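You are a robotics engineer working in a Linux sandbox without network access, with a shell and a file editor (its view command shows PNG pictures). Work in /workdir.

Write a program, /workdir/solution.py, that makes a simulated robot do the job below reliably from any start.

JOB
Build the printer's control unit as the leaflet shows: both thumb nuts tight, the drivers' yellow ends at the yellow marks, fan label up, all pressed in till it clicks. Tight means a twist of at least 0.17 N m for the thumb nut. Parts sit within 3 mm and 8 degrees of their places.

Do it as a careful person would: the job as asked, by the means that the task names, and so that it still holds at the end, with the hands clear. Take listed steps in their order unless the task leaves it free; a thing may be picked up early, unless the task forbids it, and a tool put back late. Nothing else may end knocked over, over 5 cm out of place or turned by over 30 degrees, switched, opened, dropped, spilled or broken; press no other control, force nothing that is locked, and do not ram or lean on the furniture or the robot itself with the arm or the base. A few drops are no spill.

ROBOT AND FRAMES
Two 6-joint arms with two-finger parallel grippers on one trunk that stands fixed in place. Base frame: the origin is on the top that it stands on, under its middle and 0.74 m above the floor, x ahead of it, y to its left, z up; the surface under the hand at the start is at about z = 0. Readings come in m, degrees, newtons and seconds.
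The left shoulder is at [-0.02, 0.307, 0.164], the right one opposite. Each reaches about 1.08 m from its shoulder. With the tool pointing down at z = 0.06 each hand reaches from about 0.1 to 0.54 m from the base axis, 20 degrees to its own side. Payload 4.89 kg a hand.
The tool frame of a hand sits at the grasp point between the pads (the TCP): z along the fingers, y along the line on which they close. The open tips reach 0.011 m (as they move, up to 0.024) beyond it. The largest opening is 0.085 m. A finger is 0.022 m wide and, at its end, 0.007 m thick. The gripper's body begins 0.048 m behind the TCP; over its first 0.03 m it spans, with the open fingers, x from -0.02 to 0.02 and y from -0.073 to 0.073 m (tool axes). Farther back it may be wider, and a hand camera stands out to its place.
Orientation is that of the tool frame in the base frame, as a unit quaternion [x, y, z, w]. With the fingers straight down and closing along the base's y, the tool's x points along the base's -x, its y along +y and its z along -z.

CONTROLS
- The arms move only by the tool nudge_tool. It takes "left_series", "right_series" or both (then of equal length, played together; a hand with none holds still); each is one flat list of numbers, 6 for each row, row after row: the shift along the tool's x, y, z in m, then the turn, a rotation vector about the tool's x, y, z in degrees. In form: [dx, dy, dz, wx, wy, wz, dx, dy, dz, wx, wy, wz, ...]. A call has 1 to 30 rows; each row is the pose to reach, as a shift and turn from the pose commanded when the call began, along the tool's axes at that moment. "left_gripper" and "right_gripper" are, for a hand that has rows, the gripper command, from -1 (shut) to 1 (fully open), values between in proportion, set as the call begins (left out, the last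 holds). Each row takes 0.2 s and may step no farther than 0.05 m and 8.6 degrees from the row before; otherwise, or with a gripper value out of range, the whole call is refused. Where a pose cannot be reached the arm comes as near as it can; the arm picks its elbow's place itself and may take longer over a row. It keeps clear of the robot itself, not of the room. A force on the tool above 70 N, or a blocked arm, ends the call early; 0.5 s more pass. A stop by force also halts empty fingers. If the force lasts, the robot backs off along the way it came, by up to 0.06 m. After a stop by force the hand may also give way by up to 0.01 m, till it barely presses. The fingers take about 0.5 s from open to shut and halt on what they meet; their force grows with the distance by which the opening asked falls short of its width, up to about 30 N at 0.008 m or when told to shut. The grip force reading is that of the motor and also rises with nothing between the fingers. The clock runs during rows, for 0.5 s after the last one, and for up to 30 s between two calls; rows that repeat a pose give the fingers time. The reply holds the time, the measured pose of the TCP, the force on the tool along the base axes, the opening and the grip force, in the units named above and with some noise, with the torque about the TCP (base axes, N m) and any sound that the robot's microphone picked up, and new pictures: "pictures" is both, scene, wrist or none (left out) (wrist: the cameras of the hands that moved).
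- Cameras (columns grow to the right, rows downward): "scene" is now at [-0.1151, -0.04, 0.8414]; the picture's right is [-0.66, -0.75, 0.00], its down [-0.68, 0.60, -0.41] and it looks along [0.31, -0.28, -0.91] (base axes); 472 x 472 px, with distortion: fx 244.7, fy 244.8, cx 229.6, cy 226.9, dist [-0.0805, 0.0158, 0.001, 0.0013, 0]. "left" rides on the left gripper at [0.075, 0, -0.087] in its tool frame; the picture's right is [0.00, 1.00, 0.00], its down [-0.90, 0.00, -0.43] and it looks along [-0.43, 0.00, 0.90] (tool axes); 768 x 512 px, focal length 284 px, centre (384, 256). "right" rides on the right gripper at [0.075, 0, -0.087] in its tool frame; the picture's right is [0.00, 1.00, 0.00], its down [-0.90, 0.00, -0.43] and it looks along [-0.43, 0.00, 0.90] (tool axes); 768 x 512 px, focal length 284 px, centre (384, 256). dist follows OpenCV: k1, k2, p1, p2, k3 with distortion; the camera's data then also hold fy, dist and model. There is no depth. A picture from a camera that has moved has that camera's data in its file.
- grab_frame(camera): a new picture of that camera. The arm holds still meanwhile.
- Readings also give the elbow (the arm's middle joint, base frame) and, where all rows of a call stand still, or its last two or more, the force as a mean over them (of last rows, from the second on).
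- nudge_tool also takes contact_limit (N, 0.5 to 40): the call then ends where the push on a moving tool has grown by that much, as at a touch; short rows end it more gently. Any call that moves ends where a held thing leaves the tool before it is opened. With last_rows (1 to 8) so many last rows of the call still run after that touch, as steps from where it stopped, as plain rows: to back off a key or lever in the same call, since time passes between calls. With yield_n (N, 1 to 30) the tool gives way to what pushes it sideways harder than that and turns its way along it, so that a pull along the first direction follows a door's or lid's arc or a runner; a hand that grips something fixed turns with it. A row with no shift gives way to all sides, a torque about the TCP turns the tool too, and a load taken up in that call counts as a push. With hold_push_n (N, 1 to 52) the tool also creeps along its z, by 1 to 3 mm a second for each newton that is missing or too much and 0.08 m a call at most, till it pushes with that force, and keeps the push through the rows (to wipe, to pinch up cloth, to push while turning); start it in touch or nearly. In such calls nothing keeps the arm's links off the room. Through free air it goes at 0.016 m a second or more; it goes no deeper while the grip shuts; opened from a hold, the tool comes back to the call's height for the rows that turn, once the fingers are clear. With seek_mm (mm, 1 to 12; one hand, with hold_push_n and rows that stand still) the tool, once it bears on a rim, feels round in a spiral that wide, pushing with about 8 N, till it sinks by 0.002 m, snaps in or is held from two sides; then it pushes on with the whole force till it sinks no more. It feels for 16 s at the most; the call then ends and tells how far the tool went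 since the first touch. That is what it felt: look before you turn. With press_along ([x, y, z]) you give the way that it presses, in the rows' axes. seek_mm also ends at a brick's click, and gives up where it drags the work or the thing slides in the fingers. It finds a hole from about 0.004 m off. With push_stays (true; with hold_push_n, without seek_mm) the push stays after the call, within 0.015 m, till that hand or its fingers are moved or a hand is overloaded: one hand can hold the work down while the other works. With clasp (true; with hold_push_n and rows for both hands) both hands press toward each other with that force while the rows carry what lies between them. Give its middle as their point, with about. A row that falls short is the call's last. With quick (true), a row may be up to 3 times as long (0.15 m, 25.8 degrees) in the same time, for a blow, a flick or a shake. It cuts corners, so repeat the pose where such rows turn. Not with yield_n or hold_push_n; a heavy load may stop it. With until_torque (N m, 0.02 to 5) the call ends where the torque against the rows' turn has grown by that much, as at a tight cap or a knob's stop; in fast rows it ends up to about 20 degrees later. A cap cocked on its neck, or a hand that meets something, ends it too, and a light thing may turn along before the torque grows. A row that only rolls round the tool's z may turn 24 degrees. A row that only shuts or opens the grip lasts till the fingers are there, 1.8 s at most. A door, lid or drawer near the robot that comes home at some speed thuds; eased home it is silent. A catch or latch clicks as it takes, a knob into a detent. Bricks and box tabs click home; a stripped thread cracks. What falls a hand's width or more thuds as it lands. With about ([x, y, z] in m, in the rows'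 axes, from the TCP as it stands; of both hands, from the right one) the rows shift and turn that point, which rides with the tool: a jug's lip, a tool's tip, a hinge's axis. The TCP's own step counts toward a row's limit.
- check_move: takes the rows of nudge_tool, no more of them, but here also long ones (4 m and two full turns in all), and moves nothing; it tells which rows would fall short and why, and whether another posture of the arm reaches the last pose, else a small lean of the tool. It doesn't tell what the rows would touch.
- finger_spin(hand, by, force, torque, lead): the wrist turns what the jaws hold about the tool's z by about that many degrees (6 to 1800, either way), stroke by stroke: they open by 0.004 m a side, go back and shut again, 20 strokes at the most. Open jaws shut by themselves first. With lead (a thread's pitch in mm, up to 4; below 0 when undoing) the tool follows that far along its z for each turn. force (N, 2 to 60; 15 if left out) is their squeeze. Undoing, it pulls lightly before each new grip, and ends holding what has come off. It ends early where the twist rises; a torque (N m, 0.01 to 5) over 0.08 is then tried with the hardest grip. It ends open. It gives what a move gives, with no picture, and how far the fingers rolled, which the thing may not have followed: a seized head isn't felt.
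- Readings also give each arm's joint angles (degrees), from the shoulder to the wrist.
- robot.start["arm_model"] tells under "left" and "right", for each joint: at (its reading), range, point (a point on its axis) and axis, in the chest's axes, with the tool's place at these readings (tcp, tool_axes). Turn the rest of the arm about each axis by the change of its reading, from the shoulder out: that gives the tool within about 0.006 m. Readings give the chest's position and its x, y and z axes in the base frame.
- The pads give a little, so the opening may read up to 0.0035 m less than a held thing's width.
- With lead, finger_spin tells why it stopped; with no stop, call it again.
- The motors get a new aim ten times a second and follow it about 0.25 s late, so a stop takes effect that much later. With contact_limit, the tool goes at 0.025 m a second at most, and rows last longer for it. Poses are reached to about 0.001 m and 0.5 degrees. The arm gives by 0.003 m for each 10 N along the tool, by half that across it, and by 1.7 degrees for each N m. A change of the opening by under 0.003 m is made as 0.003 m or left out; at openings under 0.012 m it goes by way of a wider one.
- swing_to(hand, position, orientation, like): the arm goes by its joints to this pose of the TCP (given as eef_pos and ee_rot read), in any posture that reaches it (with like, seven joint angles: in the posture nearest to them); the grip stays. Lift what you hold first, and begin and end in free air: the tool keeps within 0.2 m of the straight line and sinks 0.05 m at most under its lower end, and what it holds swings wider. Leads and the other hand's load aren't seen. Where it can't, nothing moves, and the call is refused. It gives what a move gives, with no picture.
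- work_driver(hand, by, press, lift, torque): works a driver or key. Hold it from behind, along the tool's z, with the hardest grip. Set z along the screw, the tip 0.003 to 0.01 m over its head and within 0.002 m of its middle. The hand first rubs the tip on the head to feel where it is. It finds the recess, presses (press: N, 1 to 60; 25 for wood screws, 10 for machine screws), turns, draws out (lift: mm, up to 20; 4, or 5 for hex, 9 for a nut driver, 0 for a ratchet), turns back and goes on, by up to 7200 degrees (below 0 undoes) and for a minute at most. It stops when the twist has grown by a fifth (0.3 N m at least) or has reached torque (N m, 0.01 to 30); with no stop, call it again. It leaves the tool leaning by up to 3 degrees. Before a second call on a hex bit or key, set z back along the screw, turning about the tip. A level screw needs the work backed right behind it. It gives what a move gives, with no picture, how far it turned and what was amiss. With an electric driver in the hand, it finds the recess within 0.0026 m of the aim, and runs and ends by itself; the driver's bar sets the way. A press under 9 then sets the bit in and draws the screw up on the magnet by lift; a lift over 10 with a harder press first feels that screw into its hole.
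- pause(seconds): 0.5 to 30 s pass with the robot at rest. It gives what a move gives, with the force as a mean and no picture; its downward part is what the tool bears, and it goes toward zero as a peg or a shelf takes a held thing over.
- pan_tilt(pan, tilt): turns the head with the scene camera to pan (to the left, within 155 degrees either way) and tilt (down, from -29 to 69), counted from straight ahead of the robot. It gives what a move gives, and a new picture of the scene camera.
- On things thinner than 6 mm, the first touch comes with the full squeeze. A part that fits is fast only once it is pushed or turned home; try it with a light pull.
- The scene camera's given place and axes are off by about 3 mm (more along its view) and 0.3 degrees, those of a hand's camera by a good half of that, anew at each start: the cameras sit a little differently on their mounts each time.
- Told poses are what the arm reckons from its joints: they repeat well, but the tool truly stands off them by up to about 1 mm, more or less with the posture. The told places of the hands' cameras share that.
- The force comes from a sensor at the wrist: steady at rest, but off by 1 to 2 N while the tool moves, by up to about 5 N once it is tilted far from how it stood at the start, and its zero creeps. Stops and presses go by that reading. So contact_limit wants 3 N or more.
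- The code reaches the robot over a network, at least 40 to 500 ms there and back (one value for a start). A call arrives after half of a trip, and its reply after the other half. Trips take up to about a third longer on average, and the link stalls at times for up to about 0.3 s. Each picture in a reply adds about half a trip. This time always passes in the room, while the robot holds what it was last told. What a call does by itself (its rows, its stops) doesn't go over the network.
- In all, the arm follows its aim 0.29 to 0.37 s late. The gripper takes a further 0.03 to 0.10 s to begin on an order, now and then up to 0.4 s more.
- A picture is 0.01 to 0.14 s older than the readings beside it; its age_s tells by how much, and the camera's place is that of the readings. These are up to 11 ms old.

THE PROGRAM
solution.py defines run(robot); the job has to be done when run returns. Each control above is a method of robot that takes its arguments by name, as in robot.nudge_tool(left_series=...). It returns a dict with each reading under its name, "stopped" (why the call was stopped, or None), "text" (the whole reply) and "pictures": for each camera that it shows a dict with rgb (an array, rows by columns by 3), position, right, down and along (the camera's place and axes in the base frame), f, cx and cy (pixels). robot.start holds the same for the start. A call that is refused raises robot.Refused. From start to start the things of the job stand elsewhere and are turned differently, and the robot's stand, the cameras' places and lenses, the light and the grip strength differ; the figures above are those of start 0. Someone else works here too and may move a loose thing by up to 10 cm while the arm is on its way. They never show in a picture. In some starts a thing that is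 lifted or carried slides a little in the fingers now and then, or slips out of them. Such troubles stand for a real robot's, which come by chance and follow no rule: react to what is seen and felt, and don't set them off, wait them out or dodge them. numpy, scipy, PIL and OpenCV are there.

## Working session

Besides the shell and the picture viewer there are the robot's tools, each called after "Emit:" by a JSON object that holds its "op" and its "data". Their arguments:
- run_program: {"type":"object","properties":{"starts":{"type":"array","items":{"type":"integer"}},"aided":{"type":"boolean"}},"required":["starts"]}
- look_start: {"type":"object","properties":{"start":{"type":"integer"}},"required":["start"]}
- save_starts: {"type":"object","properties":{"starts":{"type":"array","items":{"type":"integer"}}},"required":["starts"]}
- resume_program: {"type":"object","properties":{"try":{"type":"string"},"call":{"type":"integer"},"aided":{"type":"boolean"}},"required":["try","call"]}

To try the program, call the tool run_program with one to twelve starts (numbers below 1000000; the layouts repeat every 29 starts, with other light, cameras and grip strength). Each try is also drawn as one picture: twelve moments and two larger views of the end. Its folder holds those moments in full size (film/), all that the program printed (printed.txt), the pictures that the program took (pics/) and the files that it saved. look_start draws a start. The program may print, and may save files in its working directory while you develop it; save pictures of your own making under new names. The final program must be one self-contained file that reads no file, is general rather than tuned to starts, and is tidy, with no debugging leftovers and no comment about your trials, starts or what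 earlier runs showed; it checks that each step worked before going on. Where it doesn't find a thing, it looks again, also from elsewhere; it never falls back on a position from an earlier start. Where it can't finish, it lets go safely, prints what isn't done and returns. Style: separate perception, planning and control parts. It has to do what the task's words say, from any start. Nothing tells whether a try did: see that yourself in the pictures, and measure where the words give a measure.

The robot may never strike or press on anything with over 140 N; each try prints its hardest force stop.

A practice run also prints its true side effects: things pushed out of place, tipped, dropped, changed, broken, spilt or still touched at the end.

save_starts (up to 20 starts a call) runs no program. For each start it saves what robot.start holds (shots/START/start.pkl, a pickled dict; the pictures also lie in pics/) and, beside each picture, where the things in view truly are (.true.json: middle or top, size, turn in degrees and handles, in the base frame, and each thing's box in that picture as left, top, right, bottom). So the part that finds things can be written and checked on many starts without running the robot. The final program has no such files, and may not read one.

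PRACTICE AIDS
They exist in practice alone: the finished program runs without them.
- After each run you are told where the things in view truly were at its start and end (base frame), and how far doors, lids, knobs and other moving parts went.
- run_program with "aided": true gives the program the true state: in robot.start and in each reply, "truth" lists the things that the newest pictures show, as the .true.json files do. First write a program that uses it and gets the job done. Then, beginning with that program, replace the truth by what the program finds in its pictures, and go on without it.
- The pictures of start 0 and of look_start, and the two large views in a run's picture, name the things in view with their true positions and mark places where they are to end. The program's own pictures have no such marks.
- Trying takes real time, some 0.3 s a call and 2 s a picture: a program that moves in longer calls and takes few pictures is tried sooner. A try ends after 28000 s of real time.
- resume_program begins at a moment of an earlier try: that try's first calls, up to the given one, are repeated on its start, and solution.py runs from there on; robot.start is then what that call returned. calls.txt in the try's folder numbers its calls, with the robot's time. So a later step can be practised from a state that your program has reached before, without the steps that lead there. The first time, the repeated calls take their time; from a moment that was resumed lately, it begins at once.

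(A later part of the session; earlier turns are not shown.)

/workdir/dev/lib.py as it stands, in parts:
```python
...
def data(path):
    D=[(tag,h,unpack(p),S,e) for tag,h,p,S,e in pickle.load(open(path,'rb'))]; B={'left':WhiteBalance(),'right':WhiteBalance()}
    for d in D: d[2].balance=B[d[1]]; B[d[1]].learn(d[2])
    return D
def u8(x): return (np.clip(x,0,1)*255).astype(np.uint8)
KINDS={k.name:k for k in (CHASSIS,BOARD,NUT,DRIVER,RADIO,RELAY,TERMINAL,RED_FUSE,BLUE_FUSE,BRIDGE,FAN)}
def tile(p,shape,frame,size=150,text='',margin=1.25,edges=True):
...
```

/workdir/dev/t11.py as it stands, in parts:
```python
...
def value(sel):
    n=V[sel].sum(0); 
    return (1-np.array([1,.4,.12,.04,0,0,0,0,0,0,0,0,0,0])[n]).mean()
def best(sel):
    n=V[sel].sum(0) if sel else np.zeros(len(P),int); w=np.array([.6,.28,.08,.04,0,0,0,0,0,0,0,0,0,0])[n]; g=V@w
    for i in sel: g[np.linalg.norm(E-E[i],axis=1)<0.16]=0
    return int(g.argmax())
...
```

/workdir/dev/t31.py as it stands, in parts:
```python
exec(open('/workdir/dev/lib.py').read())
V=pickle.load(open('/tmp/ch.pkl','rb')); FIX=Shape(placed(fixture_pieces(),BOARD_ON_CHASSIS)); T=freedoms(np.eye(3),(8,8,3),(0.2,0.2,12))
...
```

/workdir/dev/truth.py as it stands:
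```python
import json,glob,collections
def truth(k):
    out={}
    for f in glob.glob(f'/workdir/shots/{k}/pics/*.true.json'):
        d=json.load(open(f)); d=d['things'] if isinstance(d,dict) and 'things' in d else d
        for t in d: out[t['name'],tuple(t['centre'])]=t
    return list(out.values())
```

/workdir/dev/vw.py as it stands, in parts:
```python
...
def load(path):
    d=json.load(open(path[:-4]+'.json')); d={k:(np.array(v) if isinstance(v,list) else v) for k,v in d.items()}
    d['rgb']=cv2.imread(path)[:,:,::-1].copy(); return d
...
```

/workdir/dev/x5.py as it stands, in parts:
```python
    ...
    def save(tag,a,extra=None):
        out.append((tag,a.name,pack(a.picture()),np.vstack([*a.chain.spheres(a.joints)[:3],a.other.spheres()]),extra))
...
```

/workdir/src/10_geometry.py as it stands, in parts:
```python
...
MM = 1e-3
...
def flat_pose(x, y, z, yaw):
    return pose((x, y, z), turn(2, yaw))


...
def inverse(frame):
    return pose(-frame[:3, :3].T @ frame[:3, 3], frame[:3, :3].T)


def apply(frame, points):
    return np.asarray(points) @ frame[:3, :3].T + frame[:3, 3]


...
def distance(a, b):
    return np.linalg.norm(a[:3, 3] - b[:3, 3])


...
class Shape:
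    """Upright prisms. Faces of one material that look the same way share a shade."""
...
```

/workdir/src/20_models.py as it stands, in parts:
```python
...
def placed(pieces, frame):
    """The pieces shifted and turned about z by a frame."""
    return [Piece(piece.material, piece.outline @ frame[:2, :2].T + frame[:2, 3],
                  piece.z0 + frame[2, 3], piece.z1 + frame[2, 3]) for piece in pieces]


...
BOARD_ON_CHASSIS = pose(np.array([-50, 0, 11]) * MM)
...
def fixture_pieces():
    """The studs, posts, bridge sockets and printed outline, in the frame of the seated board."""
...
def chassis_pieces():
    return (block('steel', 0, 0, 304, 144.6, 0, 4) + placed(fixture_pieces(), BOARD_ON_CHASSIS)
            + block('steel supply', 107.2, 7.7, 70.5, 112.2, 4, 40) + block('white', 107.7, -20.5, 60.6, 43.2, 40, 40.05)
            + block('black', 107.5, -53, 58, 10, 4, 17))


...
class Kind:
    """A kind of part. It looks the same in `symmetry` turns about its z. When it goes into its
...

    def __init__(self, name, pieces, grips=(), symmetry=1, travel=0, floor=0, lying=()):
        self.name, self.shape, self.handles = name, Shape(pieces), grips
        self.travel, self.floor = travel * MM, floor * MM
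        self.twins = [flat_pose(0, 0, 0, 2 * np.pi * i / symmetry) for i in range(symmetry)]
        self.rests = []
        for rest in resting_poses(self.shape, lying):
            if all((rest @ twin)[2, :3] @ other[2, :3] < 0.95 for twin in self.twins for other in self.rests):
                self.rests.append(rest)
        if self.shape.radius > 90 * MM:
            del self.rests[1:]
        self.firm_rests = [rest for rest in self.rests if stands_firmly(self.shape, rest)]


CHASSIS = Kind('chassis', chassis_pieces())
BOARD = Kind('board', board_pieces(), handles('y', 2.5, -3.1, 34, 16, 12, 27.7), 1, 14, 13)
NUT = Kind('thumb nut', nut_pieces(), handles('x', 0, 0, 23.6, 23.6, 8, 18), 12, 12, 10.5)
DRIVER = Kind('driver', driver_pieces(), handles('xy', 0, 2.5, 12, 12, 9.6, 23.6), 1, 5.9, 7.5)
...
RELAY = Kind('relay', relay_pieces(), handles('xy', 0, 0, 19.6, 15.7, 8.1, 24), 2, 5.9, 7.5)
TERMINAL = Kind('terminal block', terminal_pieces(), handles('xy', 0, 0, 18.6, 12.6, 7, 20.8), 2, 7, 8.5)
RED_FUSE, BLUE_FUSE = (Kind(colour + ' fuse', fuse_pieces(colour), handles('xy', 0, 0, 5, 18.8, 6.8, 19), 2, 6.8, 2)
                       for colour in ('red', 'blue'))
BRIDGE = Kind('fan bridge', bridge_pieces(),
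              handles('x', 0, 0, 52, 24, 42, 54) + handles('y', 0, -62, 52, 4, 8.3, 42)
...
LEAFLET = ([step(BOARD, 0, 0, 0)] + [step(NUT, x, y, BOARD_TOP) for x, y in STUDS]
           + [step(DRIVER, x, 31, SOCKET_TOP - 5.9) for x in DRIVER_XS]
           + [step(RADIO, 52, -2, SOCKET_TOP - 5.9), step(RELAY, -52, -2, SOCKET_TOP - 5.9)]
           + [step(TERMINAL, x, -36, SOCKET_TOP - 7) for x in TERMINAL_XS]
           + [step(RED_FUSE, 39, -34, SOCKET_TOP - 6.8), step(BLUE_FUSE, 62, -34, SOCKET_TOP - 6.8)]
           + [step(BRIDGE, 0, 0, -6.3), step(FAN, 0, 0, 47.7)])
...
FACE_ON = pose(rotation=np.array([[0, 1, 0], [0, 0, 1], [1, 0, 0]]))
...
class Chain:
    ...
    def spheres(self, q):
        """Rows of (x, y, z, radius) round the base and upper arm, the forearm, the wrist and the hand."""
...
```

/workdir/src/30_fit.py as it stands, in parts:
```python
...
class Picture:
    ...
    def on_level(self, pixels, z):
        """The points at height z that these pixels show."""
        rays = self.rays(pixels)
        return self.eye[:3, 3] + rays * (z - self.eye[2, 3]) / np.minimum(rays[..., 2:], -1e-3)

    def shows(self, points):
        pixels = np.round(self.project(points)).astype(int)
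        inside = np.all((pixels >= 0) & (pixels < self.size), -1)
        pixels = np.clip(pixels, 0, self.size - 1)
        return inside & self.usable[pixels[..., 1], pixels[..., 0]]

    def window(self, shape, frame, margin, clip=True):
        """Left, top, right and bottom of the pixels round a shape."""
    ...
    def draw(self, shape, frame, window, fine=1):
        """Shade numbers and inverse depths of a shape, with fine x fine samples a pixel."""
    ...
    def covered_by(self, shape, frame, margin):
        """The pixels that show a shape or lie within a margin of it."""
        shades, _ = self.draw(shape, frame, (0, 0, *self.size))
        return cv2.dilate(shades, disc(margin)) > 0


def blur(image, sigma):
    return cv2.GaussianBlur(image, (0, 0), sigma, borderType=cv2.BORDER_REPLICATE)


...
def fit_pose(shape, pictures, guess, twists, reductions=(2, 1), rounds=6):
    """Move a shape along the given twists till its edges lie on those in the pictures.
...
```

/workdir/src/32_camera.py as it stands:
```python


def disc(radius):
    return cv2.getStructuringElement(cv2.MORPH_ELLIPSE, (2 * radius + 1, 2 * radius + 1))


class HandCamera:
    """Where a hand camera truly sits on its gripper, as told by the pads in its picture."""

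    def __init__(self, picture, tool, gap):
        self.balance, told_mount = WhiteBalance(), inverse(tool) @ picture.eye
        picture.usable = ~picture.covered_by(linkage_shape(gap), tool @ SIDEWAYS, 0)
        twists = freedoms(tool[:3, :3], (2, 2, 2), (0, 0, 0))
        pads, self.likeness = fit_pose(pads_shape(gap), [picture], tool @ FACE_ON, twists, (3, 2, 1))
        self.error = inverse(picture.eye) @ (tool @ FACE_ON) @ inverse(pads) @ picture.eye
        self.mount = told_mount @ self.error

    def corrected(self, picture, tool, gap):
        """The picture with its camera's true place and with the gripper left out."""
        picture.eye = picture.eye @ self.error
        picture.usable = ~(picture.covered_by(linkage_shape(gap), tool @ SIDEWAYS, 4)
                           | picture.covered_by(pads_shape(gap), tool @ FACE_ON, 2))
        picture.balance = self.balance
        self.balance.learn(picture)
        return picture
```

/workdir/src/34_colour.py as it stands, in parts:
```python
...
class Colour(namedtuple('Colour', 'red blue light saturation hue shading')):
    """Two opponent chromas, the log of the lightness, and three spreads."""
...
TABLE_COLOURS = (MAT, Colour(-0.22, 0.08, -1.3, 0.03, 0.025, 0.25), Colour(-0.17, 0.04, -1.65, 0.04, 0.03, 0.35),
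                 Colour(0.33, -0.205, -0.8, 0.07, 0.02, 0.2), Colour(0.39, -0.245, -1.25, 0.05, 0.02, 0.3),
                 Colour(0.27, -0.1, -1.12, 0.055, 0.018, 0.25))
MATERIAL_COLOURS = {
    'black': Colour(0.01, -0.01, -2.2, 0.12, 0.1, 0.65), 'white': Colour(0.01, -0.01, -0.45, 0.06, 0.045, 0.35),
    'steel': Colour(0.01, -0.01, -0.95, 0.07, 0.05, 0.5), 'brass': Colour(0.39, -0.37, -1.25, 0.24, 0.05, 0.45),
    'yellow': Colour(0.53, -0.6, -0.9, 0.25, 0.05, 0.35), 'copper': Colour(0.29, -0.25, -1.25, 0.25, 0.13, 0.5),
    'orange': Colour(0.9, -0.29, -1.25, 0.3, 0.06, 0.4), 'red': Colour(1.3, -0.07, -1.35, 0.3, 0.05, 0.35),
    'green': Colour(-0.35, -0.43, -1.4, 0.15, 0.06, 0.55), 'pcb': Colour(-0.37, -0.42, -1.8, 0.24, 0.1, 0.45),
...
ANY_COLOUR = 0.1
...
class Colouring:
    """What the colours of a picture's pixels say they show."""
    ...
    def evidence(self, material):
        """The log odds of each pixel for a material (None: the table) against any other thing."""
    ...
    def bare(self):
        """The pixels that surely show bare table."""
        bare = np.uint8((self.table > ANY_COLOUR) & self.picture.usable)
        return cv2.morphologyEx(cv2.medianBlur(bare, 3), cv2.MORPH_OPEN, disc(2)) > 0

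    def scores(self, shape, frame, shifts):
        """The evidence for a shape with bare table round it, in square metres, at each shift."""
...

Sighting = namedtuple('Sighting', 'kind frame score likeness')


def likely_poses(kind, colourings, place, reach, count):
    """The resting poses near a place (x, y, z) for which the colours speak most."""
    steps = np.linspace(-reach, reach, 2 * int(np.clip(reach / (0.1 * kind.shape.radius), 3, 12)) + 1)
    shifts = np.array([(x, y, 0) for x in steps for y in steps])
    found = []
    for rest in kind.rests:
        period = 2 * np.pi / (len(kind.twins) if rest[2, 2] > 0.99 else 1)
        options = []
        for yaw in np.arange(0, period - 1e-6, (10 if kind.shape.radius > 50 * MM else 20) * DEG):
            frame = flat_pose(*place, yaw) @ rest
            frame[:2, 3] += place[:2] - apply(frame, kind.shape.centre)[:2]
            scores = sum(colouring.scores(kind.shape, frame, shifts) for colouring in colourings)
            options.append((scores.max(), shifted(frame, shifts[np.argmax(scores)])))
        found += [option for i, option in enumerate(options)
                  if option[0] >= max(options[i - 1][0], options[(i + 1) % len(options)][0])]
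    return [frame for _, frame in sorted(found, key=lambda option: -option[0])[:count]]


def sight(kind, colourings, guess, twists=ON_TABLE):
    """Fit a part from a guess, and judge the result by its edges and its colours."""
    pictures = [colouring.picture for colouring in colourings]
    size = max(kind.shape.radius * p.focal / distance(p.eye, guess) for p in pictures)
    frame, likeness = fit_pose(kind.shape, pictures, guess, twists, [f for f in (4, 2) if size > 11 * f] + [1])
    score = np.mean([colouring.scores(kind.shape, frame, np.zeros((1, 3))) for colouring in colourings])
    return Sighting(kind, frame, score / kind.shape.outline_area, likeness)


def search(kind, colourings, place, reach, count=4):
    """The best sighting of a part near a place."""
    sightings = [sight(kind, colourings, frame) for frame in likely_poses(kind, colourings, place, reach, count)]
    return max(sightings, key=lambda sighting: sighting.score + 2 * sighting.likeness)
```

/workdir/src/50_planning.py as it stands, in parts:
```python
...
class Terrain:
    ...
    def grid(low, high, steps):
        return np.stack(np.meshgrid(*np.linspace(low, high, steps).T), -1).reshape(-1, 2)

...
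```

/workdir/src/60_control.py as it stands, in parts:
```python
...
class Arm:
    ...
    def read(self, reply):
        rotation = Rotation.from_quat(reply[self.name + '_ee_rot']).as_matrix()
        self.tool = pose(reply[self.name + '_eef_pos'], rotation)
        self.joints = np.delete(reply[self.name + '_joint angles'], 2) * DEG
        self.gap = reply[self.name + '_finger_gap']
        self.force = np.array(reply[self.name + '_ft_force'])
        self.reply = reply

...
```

```bash
cd /workdir && cat > src/38_survey.py <<'E'


# =============================================================================
# Perception: a map of the table and of the parts on it
# =============================================================================

MAP_LOW, MAP_CELL, MAP_SHAPE = np.array([-0.3, -1.2]), 4 * MM, (290, 480)
MAP_POINTS = MAP_LOW + (np.moveaxis(np.indices(MAP_SHAPE), 0, -1) + 0.5) * MAP_CELL
WORK_LOW, WORK_HIGH = np.array([-0.02, -1.0]), np.array([0.72, 0.5])
LEVELS = np.array([0, 7, 14, 22, 32, 45, 60, 80, 100, 130, 160, 200, 240, 280]) * MM
WALL_HEIGHT = 1.0


def inside_work_area(points, margin=0.0):
    return np.all((points[..., :2] > WORK_LOW + margin) & (points[..., :2] < WORK_HIGH - margin), -1)


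def unsurveyed_heights():
    """Heights to keep above before anything is seen: low things, then leaflets, then the wall."""
    return np.float32(np.interp(MAP_POINTS[..., 0], (0.48, 0.66, 0.685, 0.69), (0.07, 0.27, 0.27, WALL_HEIGHT)))


def onto_map(picture, image, z):
    """An image of a picture's size, as it falls on the map at height z; zero outside the view."""
    cells = np.array([[0, MAP_CELL, MAP_POINTS[0, 0, 0]], [MAP_CELL, 0, MAP_POINTS[0, 0, 1]], [0, 0, z], [0, 0, 1]])
    local = inverse(picture.eye)[:3] @ cells
    lens = np.array([[picture.focal, 0, picture.centre[0]], [0, picture.focal, picture.centre[1]], [0, 0, 1]])
    warped = cv2.warpPerspective(image, lens @ local, MAP_SHAPE[::-1], flags=cv2.INTER_NEAREST | cv2.WARP_INVERSE_MAP)
    depth = local[2, 0] * np.arange(MAP_SHAPE[1]) + local[2, 1] * np.arange(MAP_SHAPE[0])[:, None] + local[2, 2]
    return warped * (depth > 0.02)


def at_all_levels(picture, mask):
    return np.array([onto_map(picture, np.uint8(mask), z) for z in LEVELS]) > 0


def footprint(shape, frame, margin):
    cells = (apply(frame, shape.vertices)[:, :2] - MAP_POINTS[0, 0]) / MAP_CELL
    mask = cv2.fillConvexPoly(np.zeros(MAP_SHAPE, np.uint8), cv2.convexHull(np.int32(cells[:, ::-1] * 16)), 1, shift=4)
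    return cv2.dilate(mask, disc(round(margin / MAP_CELL))) > 0


class Survey:
    """What pictures from several sides tell: space in front of bare table is free."""

    def __init__(self, colourings):
        self.colourings = colourings
        self.free = np.zeros((len(LEVELS), *MAP_SHAPE), bool)
        self.seen = np.zeros(MAP_SHAPE, bool)
        for colouring in colourings:
            self.carve(colouring)
        self.wall = MAP_POINTS[self.free[0].sum(1) > 15, 0, 0].max(initial=0.69)

    def carve(self, colouring):
        self.free |= at_all_levels(colouring.picture, colouring.bare())
        self.seen |= onto_map(colouring.picture, np.uint8(colouring.picture.usable), 0) > 0

    def explain(self, things):
        """Take known things off the map, with the space that only they hide."""
        hidden, other = np.zeros_like(self.free), np.zeros_like(self.free)
        for colouring in self.colourings:
            picture = colouring.picture
            covered = np.zeros_like(picture.usable)
            for thing in things:
                if picture.shows(apply(thing.frame, thing.kind.shape.vertices)).any():
                    covered |= picture.covered_by(thing.kind.shape, thing.frame, 5)
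            hidden |= at_all_levels(picture, covered)
            other |= at_all_levels(picture, picture.usable & ~covered)
        self.free |= hidden & ~other
        for thing in things:
            self.free |= footprint(thing.kind.shape, thing.frame, 8 * MM)

    def heights(self):
        """How high unknown things may stand."""
        taken = np.logical_and.accumulate(~self.free, 0)
        heights = np.float32(np.append(LEVELS, LEVELS[-1])[taken.sum(0)])
        heights = np.where(self.seen, heights, np.minimum(heights, unsurveyed_heights()))
        heights = np.where(MAP_POINTS[..., 0] < 0.45, np.minimum(heights, 0.1), heights)
        heights[MAP_POINTS[..., 0] < WORK_LOW[0]] = 0
        heights = cv2.dilate(cv2.morphologyEx(np.float32(heights), cv2.MORPH_OPEN, np.ones((3, 3))), disc(1))
        heights[MAP_POINTS[..., 0] > self.wall] = WALL_HEIGHT
        return heights

    def hints(self, kind, count):
        """Places where all views show most of a part's main colour."""
        shares, views = np.zeros(MAP_SHAPE), np.full(MAP_SHAPE, 0.2)
        for colouring in self.colourings:
            picture, z = colouring.picture, np.min(kind.shape.high - kind.shape.low) / 2
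            shares += onto_map(picture, np.float32(colouring.evidence(kind.colour) > 0), z)
            views += onto_map(picture, np.float32(picture.usable), z)
        size = np.sqrt(kind.shape.outline_area) / MAP_CELL
        response = blur(shares / views, 0.3 * size) - blur(shares / views, 0.8 * size)
        peaks = (response == cv2.dilate(response, disc(int(min(size, 20))))) & (response > 0.03)
        peaks &= inside_work_area(MAP_POINTS)
        return [np.append(point, 0) for point in MAP_POINTS[peaks][np.argsort(-response[peaks])[:count]]]

    def views(self, kind, place):
        """The two pictures that show a place best."""
        around = place + 0.7 * kind.shape.radius * np.vstack([np.eye(3)[:2], -np.eye(3)[:2], np.zeros(3)])
        worth = [colouring.picture.shows(around).mean() ** 2 / np.linalg.norm(colouring.picture.eye[:3, 3] - place)
                 for colouring in self.colourings]
        return [self.colourings[i] for i in np.argsort(worth)[::-1][:2] if worth[i] > 0.4 * max(worth)]

    def sightings(self, kind, count):
        reach = max(0.4 * kind.shape.radius, 10 * MM)
        return [search(kind, self.views(kind, place), place, reach, 2)
                for place in self.hints(kind, count) if self.views(kind, place)]
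E
python - <<'E'
p='/workdir/src/20_models.py'; s=open(p).read()
s=s.replace("""    def __init__(self, name, pieces, grips=(), symmetry=1, travel=0, floor=0, lying=()):
        self.name, self.shape, self.handles = name, Shape(pieces), grips
""","""    def __init__(self, name, colour, pieces, grips=(), symmetry=1, travel=0, floor=0, lying=(), marks=None):
        self.name, self.colour, self.shape, self.handles = name, colour, Shape(pieces), grips
        self.marks = Shape(marks) if marks else self.shape
""")
s=s.replace("Kind('chassis', chassis_pieces())","Kind('chassis', 'steel', chassis_pieces(), marks=placed(fixture_pieces(), BOARD_ON_CHASSIS))")
for n,c in (('board','pcb'),('thumb nut','brass'),('driver','navy'),('radio','black'),('relay','white'),('terminal block','green'),('fan bridge','orange'),('fan','black')):
    s=s.replace(f"Kind('{n}', ",f"Kind('{n}', '{c}', ")
s=s.replace("Kind(colour + ' fuse', ","Kind(colour + ' fuse', colour, ")
open(p,'w').write(s)
p='/workdir/src/34_colour.py'; s=open(p).read()
s=s.replace("fit_pose(kind.shape, pictures, guess","fit_pose(kind.marks, pictures, guess")
s=s.replace("""        return cv2.morphologyEx(cv2.medianBlur(bare, 3), cv2.MORPH_OPEN, disc(2)) > 0""","""        bare = cv2.morphologyEx(cv2.medianBlur(bare, 3), cv2.MORPH_OPEN, disc(3))
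        return cv2.morphologyEx(bare, cv2.MORPH_CLOSE, disc(2)) > 0""")
open(p,'w').write(s)
p='/workdir/src/32_camera.py'; s=open(p).read()
s=s.replace('''    def corrected(self, picture, tool, gap):
        """The picture with its camera's true place and with the gripper left out."""''','''    def corrected(self, picture, tool, gap, spheres):
        """The picture with its camera's true place, and with the gripper and these spheres left out."""''')
s=s.replace("""tool @ FACE_ON, 2))
""","""tool @ FACE_ON, 2) | picture.behind(spheres))
""")
open(p,'w').write(s)
p='/workdir/src/30_fit.py'; s=open(p).read()
s=s.replace('''

def blur(image''','''
    def behind(self, spheres):
        """The pixels that are hidden by spheres, given as rows of (x, y, z, radius)."""
        rays = self.rays(np.moveaxis(np.indices(self.size // 4), 0, -1) * 4 + 1.5)
        offsets = spheres[:, :3] - self.eye[:3, 3]
        tangents = np.sqrt(np.maximum(np.sum(offsets ** 2, 1) - spheres[:, 3] ** 2, 1e-6))
        hidden = np.any(rays @ offsets.T > np.linalg.norm(rays, axis=2, keepdims=True) * tangents, 2)
        return cv2.resize(np.uint8(hidden.T), self.size, interpolation=cv2.INTER_NEAREST) > 0


def blur(image''')
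open(p,'w').write(s)
p='/workdir/dev/lib.py'; s=open(p).read()
s=s.replace("    for d in D: d[2].balance","    for d in D: d[2].usable=d[2].usable&~d[2].behind(d[3]); d[2].balance")
open(p,'w').write(s)
E
cat > dev/t32.py <<'E'
exec(open('/workdir/dev/lib.py').read())
import collections
COUNT=collections.Counter([s.kind for s in LEAFLET]+[CHASSIS])
out={}
for path in sorted(glob.glob('/workdir/runs/00[89]_start*/data.pkl'))[int(sys.argv[1])::2]:
    k=int(path.split('start')[1].split('/')[0]); D=data(path); t=time.time()
    S=Survey([Colouring(d[2]) for d in D if d[0]=='survey']); t1=time.time()-t
    R={kind.name:[(s.frame,s.score,s.likeness) for s in S.sightings(kind,n+(4 if kind.shape.radius<0.05 else 1))] for kind,n in COUNT.items()}
    out[k]=R; print(k,round(t1,1),round(time.time()-t,1),S.wall,flush=True)
pickle.dump(out,open(f'/tmp/sv{sys.argv[1]}.pkl','wb'))
E
export OMP_NUM_THREADS=1; (timeout 550 python dev/t32.py 0 & timeout 550 python dev/t32.py 1; wait)
cat > dev/t33.py <<'E'
exec(open('/workdir/dev/lib.py').read())
import collections
COUNT=collections.Counter([s.kind.name for s in LEAFLET]+['chassis'])
A={**pickle.load(open('/tmp/sv0.pkl','rb')),**pickle.load(open('/tmp/sv1.pkl','rb'))}
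for n,c in COUNT.items():
    print(n)
    print('   '+' | '.join(f'{k}:'+' '.join(f'{s:.1f}/{l:.1f}'.replace('0.','.') for f,s,l in sorted(A[k][n],key=lambda x:-x[1]-2*x[2])[c-1:c+1]) for k in sorted(A)))
E
python dev/t33.py
```

```text
0 0.7 27.0 0.8579999999999999
1 1.0 27.9 0.8579999999999999
2 0.6 25.6 0.8579999999999999
10 0.7 26.6 0.8579999999999999
4 0.6 25.2 0.8579999999999999
3 0.9 26.5 0.8579999999999999
7 0.7 26.6 0.8579999999999999
6 0.9 28.8 0.8579999999999999
9 0.7 25.9 0.8579999999999999
8 0.7 25.3 0.8579999999999999
board
   0:2.6/.7 -.6/.1 | 1:2.5/.7 -.3/.2 | 2:2.3/.4 -.4/.1 | 3:2.4/.7 .1/.1 | 4:2.6/.6 -.0/.2 | 6:2.4/.6 -.3/.1 | 7:2.2/.7 -.6/.2 | 8:2.6/.7 -.3/.1 | 9:2.3/.4 -.3/.1 | 10:2.1/.5 -.4/.1
thumb nut
   0:.9/.6 -.1/.8 | 1:1.8/.7 .5/.7 | 2:.7/.5 -.3/.7 | 3:.9/.7 .4/.8 | 4:1.2/.9 .5/.4 | 6:.3/.5 -.2/.8 | 7:1.8/.9 .4/.7 | 8:1.8/.9 .6/.7 | 9:.8/.7 .5/.7 | 10:.5/.5 -.3/.8
driver
   0:.7/.7 .2/.8 | 1:1.0/.8 .2/.6 | 2:1.7/.8 -.3/.6 | 3:.3/.5 .1/.5 | 4:.9/.8 .7/.6 | 6:1.5/.9 .4/.8 | 7:.7/.7 .7/.6 | 8:1.1/.8 .6/.5 | 9:.5/.7 .1/.7 | 10:.7/.9 .3/.6
radio
   0:.8/.8 .9/.4 | 1:.8/.8 .5/.6 | 2:.6/.7 1.0/.3 | 3:.9/.9 1.0/.5 | 4:1.0/.8 .7/.8 | 6:1.1/.9 .0/.8 | 7:1.1/.9 .7/.8 | 8:.8/.9 .9/.5 | 9:.8/.4 .0/.8 | 10:.6/.7 .9/.3
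relay
   0:2.2/1.0 1.0/.7 | 1:1.9/.7 .6/.6 | 2:3.0/.9 .8/.6 | 3:2.1/1.0 1.2/.8 | 4:2.2/.9 1.2/.4 | 6:2.3/.9 .8/.7 | 7:2.5/.9 .4/.6 | 8:2.3/.9 1.1/.5 | 9:2.3/.9 .8/.7 | 10:2.0/.5 .8/.7
terminal block
   0:1.8/.9 -.9/.8 | 1:.9/.8 -.0/.7 | 2:1.3/.9 1.1/.5 | 3:1.9/.7 .4/.6 | 4:2.1/.8 .0/.6 | 6:1.0/.8 .5/.8 | 7:1.4/.8 -.4/.6 | 8:1.2/.8 .4/.7 | 9:.9/.6 -.8/.8 | 10:1.3/.9 1.4/.7
red fuse
   0:1.5/.9 -2.8/.6 | 1:1.5/.7 -2.2/.6 | 2:1.7/.9 -2.6/.7 | 3:2.3/.8 -2.8/.7 | 4:.1/.8 -3.4/.6 | 6:1.9/.9 -2.8/.6 | 7:2.0/.9 -2.8/.5 | 8:1.6/.9 -1.7/.5 | 9:1.1/.8 -2.8/.6 | 10:1.6/.9 -3.0/.6
blue fuse
   0:.3/.8 -.1/.6 | 1:3.0/.8 -.2/.5 | 2:2.7/.9 -.5/.8 | 3:.0/.8 -.3/.6 | 4:2.4/.9 -.5/.6 | 6:.3/.6 .0/.6 | 7:1.9/.8 -.2/.6 | 8:2.3/.9 -.0/.6 | 9:2.8/.8 -.3/.8 | 10:2.7/.9 -.7/.7
fan bridge
   0:2.0/.8 -.7/.2 | 1:2.0/.6 2.1/.3 | 2:.9/.7 -1.3/.4 | 3:2.0/.2 1.0/.2 | 4:.8/.8 .4/.2 | 6:1.2/.7 -.6/.3 | 7:2.0/.2 .9/.8 | 8:1.9/.7 2.0/.3 | 9:.6/.6 -.8/.2 | 10:1.2/.7 -.6/.2
fan
   0:3.8/.8 1.1/.7 | 1:4.1/.9 1.6/.1 | 2:3.9/.9 1.7/.1 | 3:4.0/.8 1.9/.2 | 4:3.9/.9 3.5/.5 | 6:4.3/.9 1.5/.1 | 7:4.0/.9 1.4/.7 | 8:4.1/.9 1.8/.1 | 9:3.7/.9 1.8/.3 | 10:4.0/.9 3.8/.7
chassis
   0:4.0/.8 .9/.4 | 1:3.7/.8 2.8/.3 | 2:3.8/.8 -.1/.2 | 3:3.1/.8 3.2/.1 | 4:3.7/.6 1.2/.3 | 6:3.9/.8 1.2/.4 | 7:3.5/.7 2.6/.3 | 8:3.6/.8 3.3/.2 | 9:3.2/.5 1.0/.5 | 10:3.9/.8 -.3/.3
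```

```bash
cd /workdir && cat > dev/t34.py <<'E'
exec(open('/workdir/dev/lib.py').read())
import collections
COUNT=collections.Counter([s.kind.name for s in LEAFLET]+['chassis'])
A={**pickle.load(open('/tmp/sv0.pkl','rb')),**pickle.load(open('/tmp/sv1.pkl','rb'))}
want={'thumb nut':(2,6,10,9),'driver':(3,7,9,4),'radio':(0,2,9),'terminal block':(1,10,2),'blue fuse':(0,3,6),'red fuse':(4,),'fan bridge':(3,7,1),'fan':(4,10),'chassis':(3,)}
ims=[]; maps=[]
for k in sorted(A):
    D=data(glob.glob(f'/workdir/runs/00[89]_start{k}/data.pkl')[0]); S=Survey([Colouring(d[2]) for d in D if d[0]=='survey'])
    for n,ks in want.items():
        if k in ks:
            c=COUNT[n]
            for f,s,l in sorted(A[k][n],key=lambda x:-x[1]-2*x[2])[c-1:c+1]:
                ims.append(tile(S.views(KINDS[n],f[:3,3])[0].picture,KINDS[n].shape,f,100,f'{k} {n[:4]} {s:.1f} {l:.1f}',1.8))
    if k in(0,3):
        h=S.heights(); maps+= [cv2.applyColorMap(u8((h/0.28)**0.5),cv2.COLORMAP_TURBO)[::-1,::-1,::-1]*(h>0)[::-1,::-1,None]]
vw.save('a',vw.grid(ims,12)); vw.save('b',np.hstack(maps).astype(np.uint8))
E
python dev/t34.py
```

```text
(no output)
```

View /workdir/v/a.png

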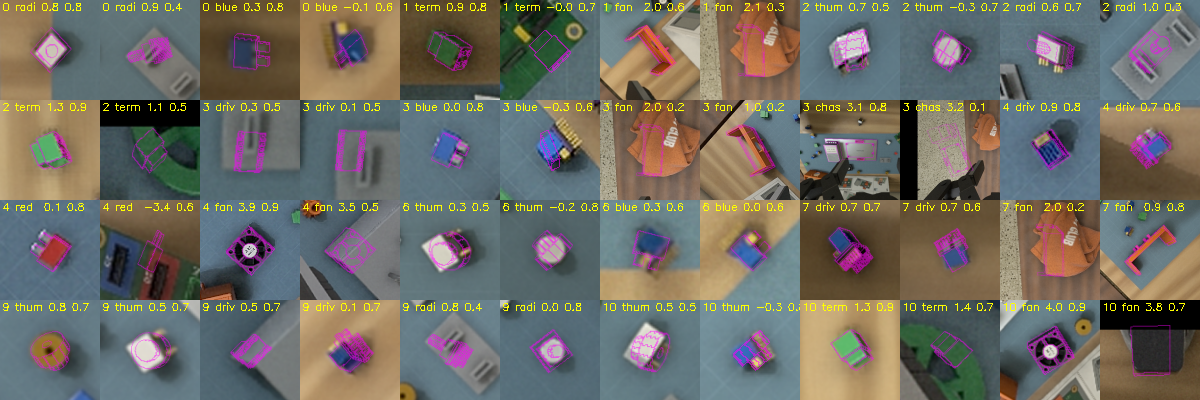

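View /workdir/v/b.png

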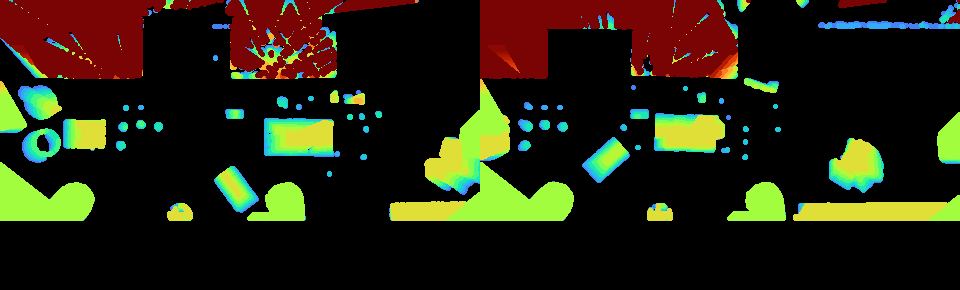

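```bash
cd /workdir && cat > dev/t35.py <<'E'
exec(open('/workdir/dev/lib.py').read())
ims=[]; T=[];W=[]
for k in (0,1,2,3,4,7,8,9,10):
    D=data(glob.glob(f'/workdir/runs/00[89]_start{k}/data.pkl')[0]); C=[Colouring(d[2]) for d in D if d[0]=='survey']
    if k in (2,10):
        for t in truth(k):
            if t['name']=='thumb nut':
                row=[tile(c.picture,NUT.shape,flat_pose(*t['centre'][:2],0,0),90,str(k),5,False) for c in C if c.picture.shows(np.array(t['centre']))][:6]
                ims+=row+[np.zeros((90,90,3),np.uint8)]*(6-len(row))
    for c in C:
        p=c.picture; uv=np.moveaxis(np.indices(p.size//4),0,-1)*4; P=p.on_level(uv,0); ok=p.usable[uv[...,1],uv[...,0]]; F=c.tones[uv[...,1],uv[...,0]]
        T.append(F[ok&(P[...,0]>0)&(P[...,0]<0.49)&(P[...,1]>-0.9)&(P[...,1]<0.45)]); W.append(F[ok&(P[...,0]>0.77)&(abs(P[...,1])<1.2)])
vw.save('a',vw.grid(ims,12))
out=[]
for F in (np.vstack(T),np.vstack(W)):
    a=np.histogram2d(-F[:,1],F[:,0],bins=(150,250),range=[[-0.2,0.4],[-0.4,0.6]])[0]
    s=F[(F[:,0]>0.03)|(F[:,0]<-0.03)]
    b=np.histogram2d(-s[:,2],s[:,0],bins=(150,250),range=[[0,3],[-0.4,0.6]])[0]
    out.append(np.vstack([np.log1p(h)/np.log1p(h).max() for h in (a,b)]))
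im=cv2.resize(u8(np.dstack([out[1],out[0],out[0]])),None,fx=3,fy=2,interpolation=0)
for x in np.arange(-0.4,0.6,0.1): cv2.putText(im,'%.1f'%x,(int((x+0.4)*750)-8,300),0,0.35,(255,255,0))
for l in np.arange(0.5,3,0.5): cv2.putText(im,'%.1f'%-l,(0,303+int(l*100)),0,0.35,(255,255,0))
for l in np.arange(-0.1,0.4,0.1): cv2.putText(im,'%.1f'%-l,(0,3+int((l+0.2)*500)),0,0.35,(255,255,0))
vw.save('b',im)
E
python dev/t35.py
```

```text
(no output)
```

View /workdir/v/a.png

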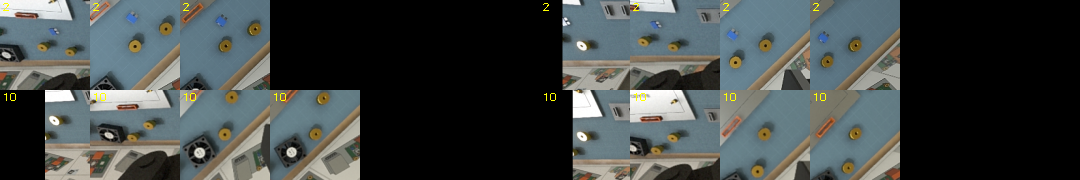

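View /workdir/v/b.png

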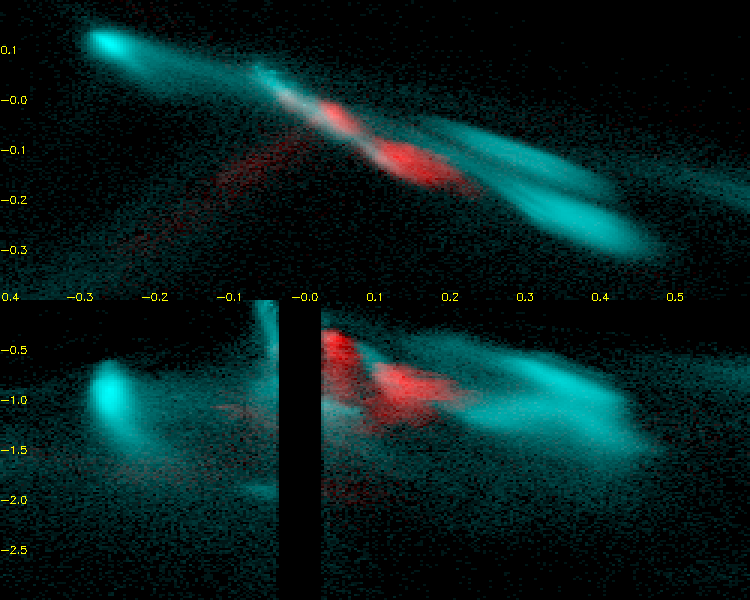

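```bash
cd /workdir && python - <<'E'
p='/workdir/src/34_colour.py'; s=open(p).read()
s=s.replace("""                 Colour(0.33, -0.205, -0.8, 0.07, 0.02, 0.2), Colour(0.39, -0.245, -1.25, 0.05, 0.02, 0.3),
                 Colour(0.27, -0.1, -1.12, 0.055, 0.018, 0.25))""","""                 Colour(0.25, -0.155, -0.52, 0.05, 0.02, 0.1), Colour(0.35, -0.22, -0.82, 0.04, 0.02, 0.17),
                 Colour(0.39, -0.245, -1.3, 0.045, 0.02, 0.3), Colour(0.28, -0.105, -1.12, 0.055, 0.016, 0.25))""")
s=s.replace("bare = np.uint8((self.table > ANY_COLOUR) & self.picture.usable)","bare = np.uint8((self.table > 4 * ANY_COLOUR) & self.picture.usable)")
a=s.index("Sighting = namedtuple")
s=s[:a].rstrip('\n')+'''

    def match(self, shape, frame):
        """How well a shape's colours agree with the picture, and how much of the table round it
        is bare; both up to 1."""
        picture = self.picture
        rim = int(9 * MM * picture.focal / distance(picture.eye, frame)) + 3
        left, top, right, bottom = window = picture.window(shape, frame, rim)
        if min(right - left, bottom - top) < 8:
            return 0.0, 0.0
        cut = np.s_[top:bottom, left:right]
        shades, usable = picture.draw(shape, frame, window)[0], picture.usable[cut]
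        materials = np.array([str(material) for material in shape.materials])
        values = [self.evidence(material)[cut][(materials == material)[shades] & usable]
                  for material in set(materials) & set(MATERIAL_COLOURS)]
        weight = sum(np.sqrt(len(value)) for value in values)
        agreement = sum(value.sum() / np.sqrt(max(len(value), 1)) for value in values) / (2 * weight + 10)
        around = (cv2.dilate(shades, disc(rim)) > 0) & (cv2.dilate(shades, disc(2)) == 0) & usable
        return agreement, np.sum(self.table[cut][around] > ANY_COLOUR) / (around.sum() + 1)


class Sighting(namedtuple('Sighting', 'kind frame likeness agreement bareness')):
    @property
    def worth(self):
        return self.likeness + self.agreement + self.bareness


'''+s[s.index("def likely_poses"):]
s=s.replace("""    score = np.mean([colouring.scores(kind.shape, frame, np.zeros((1, 3))) for colouring in colourings])
    return Sighting(kind, frame, score / kind.shape.outline_area, likeness)""","""    return Sighting(kind, frame, likeness, *np.mean([c.match(kind.shape, frame) for c in colourings], 0))""")
s=s.replace("key=lambda sighting: sighting.score + 2 * sighting.likeness)","key=lambda sighting: sighting.worth)")
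open(p,'w').write(s)
p='/workdir/src/38_survey.py'; s=open(p).read()
s=s.replace("""        peaks = (response""","""        response -= 0.5 * np.maximum(blur(np.float32(self.seen & ~self.free[0]), size + 2) - 0.35, 0)
        peaks = (response""")
s=s.replace("(response > 0.03)","(response > 0.02)")
s=s.replace("The two pictures that","The pictures that").replace("[::-1][:2] if worth","[::-1][:3] if worth")
open(p,'w').write(s)
E
sed -i 's/(s.frame,s.score,s.likeness)/(s.frame,s.worth,s.likeness,s.agreement,s.bareness)/' dev/t32.py
cat > dev/t33.py <<'E'
exec(open('/workdir/dev/lib.py').read())
import collections
COUNT=collections.Counter([s.kind.name for s in LEAFLET]+['chassis'])
A={**pickle.load(open('/tmp/sv0.pkl','rb')),**pickle.load(open('/tmp/sv1.pkl','rb'))}
ims=[]; bad=collections.defaultdict(list)
for n,c in COUNT.items():
    print(n[:8],' | '.join(f'{k}:'+' '.join(f'{x[1]:.1f}' for x in sorted(A[k][n],key=lambda x:-x[1])[c-1:c+1]) for k in sorted(A)))
    for k in A:
        v=sorted(A[k][n],key=lambda x:-x[1])[c-1:c+1]
        if len(v)==2 and v[0][1]-v[1][1]<0.35: bad[k]+=[(n,x) for x in v]
for k in sorted(bad):
    D=data(glob.glob(f'/workdir/runs/00[89]_start{k}/data.pkl')[0]); S=Survey([Colouring(d[2]) for d in D if d[0]=='survey'])
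    for n,x in bad[k]: ims.append(tile(S.views(KINDS[n],x[0][:3,3])[0].picture,KINDS[n].shape,x[0],110,f'{k}{n[:3]} {x[2]:.1f} {x[3]:.1f} {x[4]:.1f}'.replace('0.','.'),1.8))
vw.save('a',vw.grid(ims,10))
E
export OMP_NUM_THREADS=1; (timeout 550 python dev/t32.py 0 & timeout 550 python dev/t32.py 1; wait) | tr '\n' ';' | cut -c1-300; echo; python dev/t33.py
```

```text
1 0.7 36.2 0.8579999999999999;0 0.8 36.4 0.8579999999999999;10 0.6 34.1 0.8579999999999999;2 0.6 36.6 0.75;3 0.7 36.6 0.8579999999999999;4 0.8 37.8 0.75;7 0.7 40.9 0.8579999999999999;6 0.7 46.3 0.8579999999999999;8 1.2 39.6 0.8579999999999999;9 1.1 47.6 0.8579999999999999;

board 0:2.2 0.3 | 1:2.0 0.6 | 2:1.8 0.7 | 3:2.3 0.3 | 4:2.1 0.5 | 6:2.2 1.0 | 7:2.2 0.7 | 8:2.3 0.8 | 9:1.9 0.9 | 10:2.0 0.6
thumb nu 0:2.1 2.1 | 1:2.2 1.9 | 2:2.0 1.8 | 3:2.0 1.9 | 4:2.2 1.7 | 6:1.9 1.9 | 7:2.3 1.9 | 8:2.2 1.9 | 9:2.1 2.0 | 10:1.8 1.8
driver 0:1.7 1.7 | 1:1.9 1.3 | 2:2.2 1.4 | 3:1.6 1.6 | 4:2.0 1.8 | 6:2.2 1.6 | 7:1.7 1.7 | 8:1.9 1.6 | 9:1.7 1.6 | 10:2.0 1.6
radio 0:2.3 2.2 | 1:2.4 1.8 | 2:2.3 1.7 | 3:2.3 1.9 | 4:2.4 2.1 | 6:2.5 2.0 | 7:2.4 2.1 | 8:2.2 1.8 | 9:2.3 1.7 | 10:2.0 1.7
relay 0:2.5 1.8 | 1:2.1 2.1 | 2:2.6 1.7 | 3:2.6 1.8 | 4:2.6 1.7 | 6:2.7 1.8 | 7:2.7 1.7 | 8:2.6 1.8 | 9:2.5 1.8 | 10:2.1 1.8
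terminal 0:2.2 1.4 | 1:2.0 1.5 | 2:2.1 1.6 | 3:2.2 1.6 | 4:2.3 1.6 | 6:2.1 1.7 | 7:2.0 1.2 | 8:2.1 1.6 | 9:2.1 1.2 | 10:2.2 1.6
red fuse 0:2.0 1.0 | 1:2.2 1.1 | 2:2.1 1.1 | 3:2.4 1.2 | 4:2.1 0.8 | 6:2.2 1.0 | 7:2.3 0.9 | 8:2.3 1.0 | 9:2.0 0.9 | 10:2.0 0.9
blue fus 0:2.1 1.7 | 1:2.3 1.7 | 2:2.1 1.9 | 3:2.0 1.7 | 4:2.3 1.5 | 6:1.9 1.7 | 7:2.3 1.7 | 8:2.4 1.8 | 9:2.3 1.9 | 10:2.3 1.8
fan brid 0:2.5 0.4 | 1:2.3 1.4 | 2:2.4 0.4 | 3:1.4 1.4 | 4:1.3 1.3 | 6:2.3 0.3 | 7:2.4 1.0 | 8:2.5 1.5 | 9:1.3 0.4 | 10:2.4 0.7
fan 0:2.5 1.6 | 1:2.6 1.4 | 2:2.6 1.2 | 3:2.6 1.6 | 4:2.6 2.0 | 6:2.7 1.5 | 7:2.7 1.4 | 8:2.6 1.5 | 9:2.5 1.5 | 10:2.3 2.1
chassis 0:2.5 1.1 | 1:2.7 1.2 | 2:2.1 1.0 | 3:2.7 1.5 | 4:2.3 1.4 | 6:2.8 1.3 | 7:2.6 1.2 | 8:2.2 1.4 | 9:2.7 1.2 | 10:2.2 1.0
```

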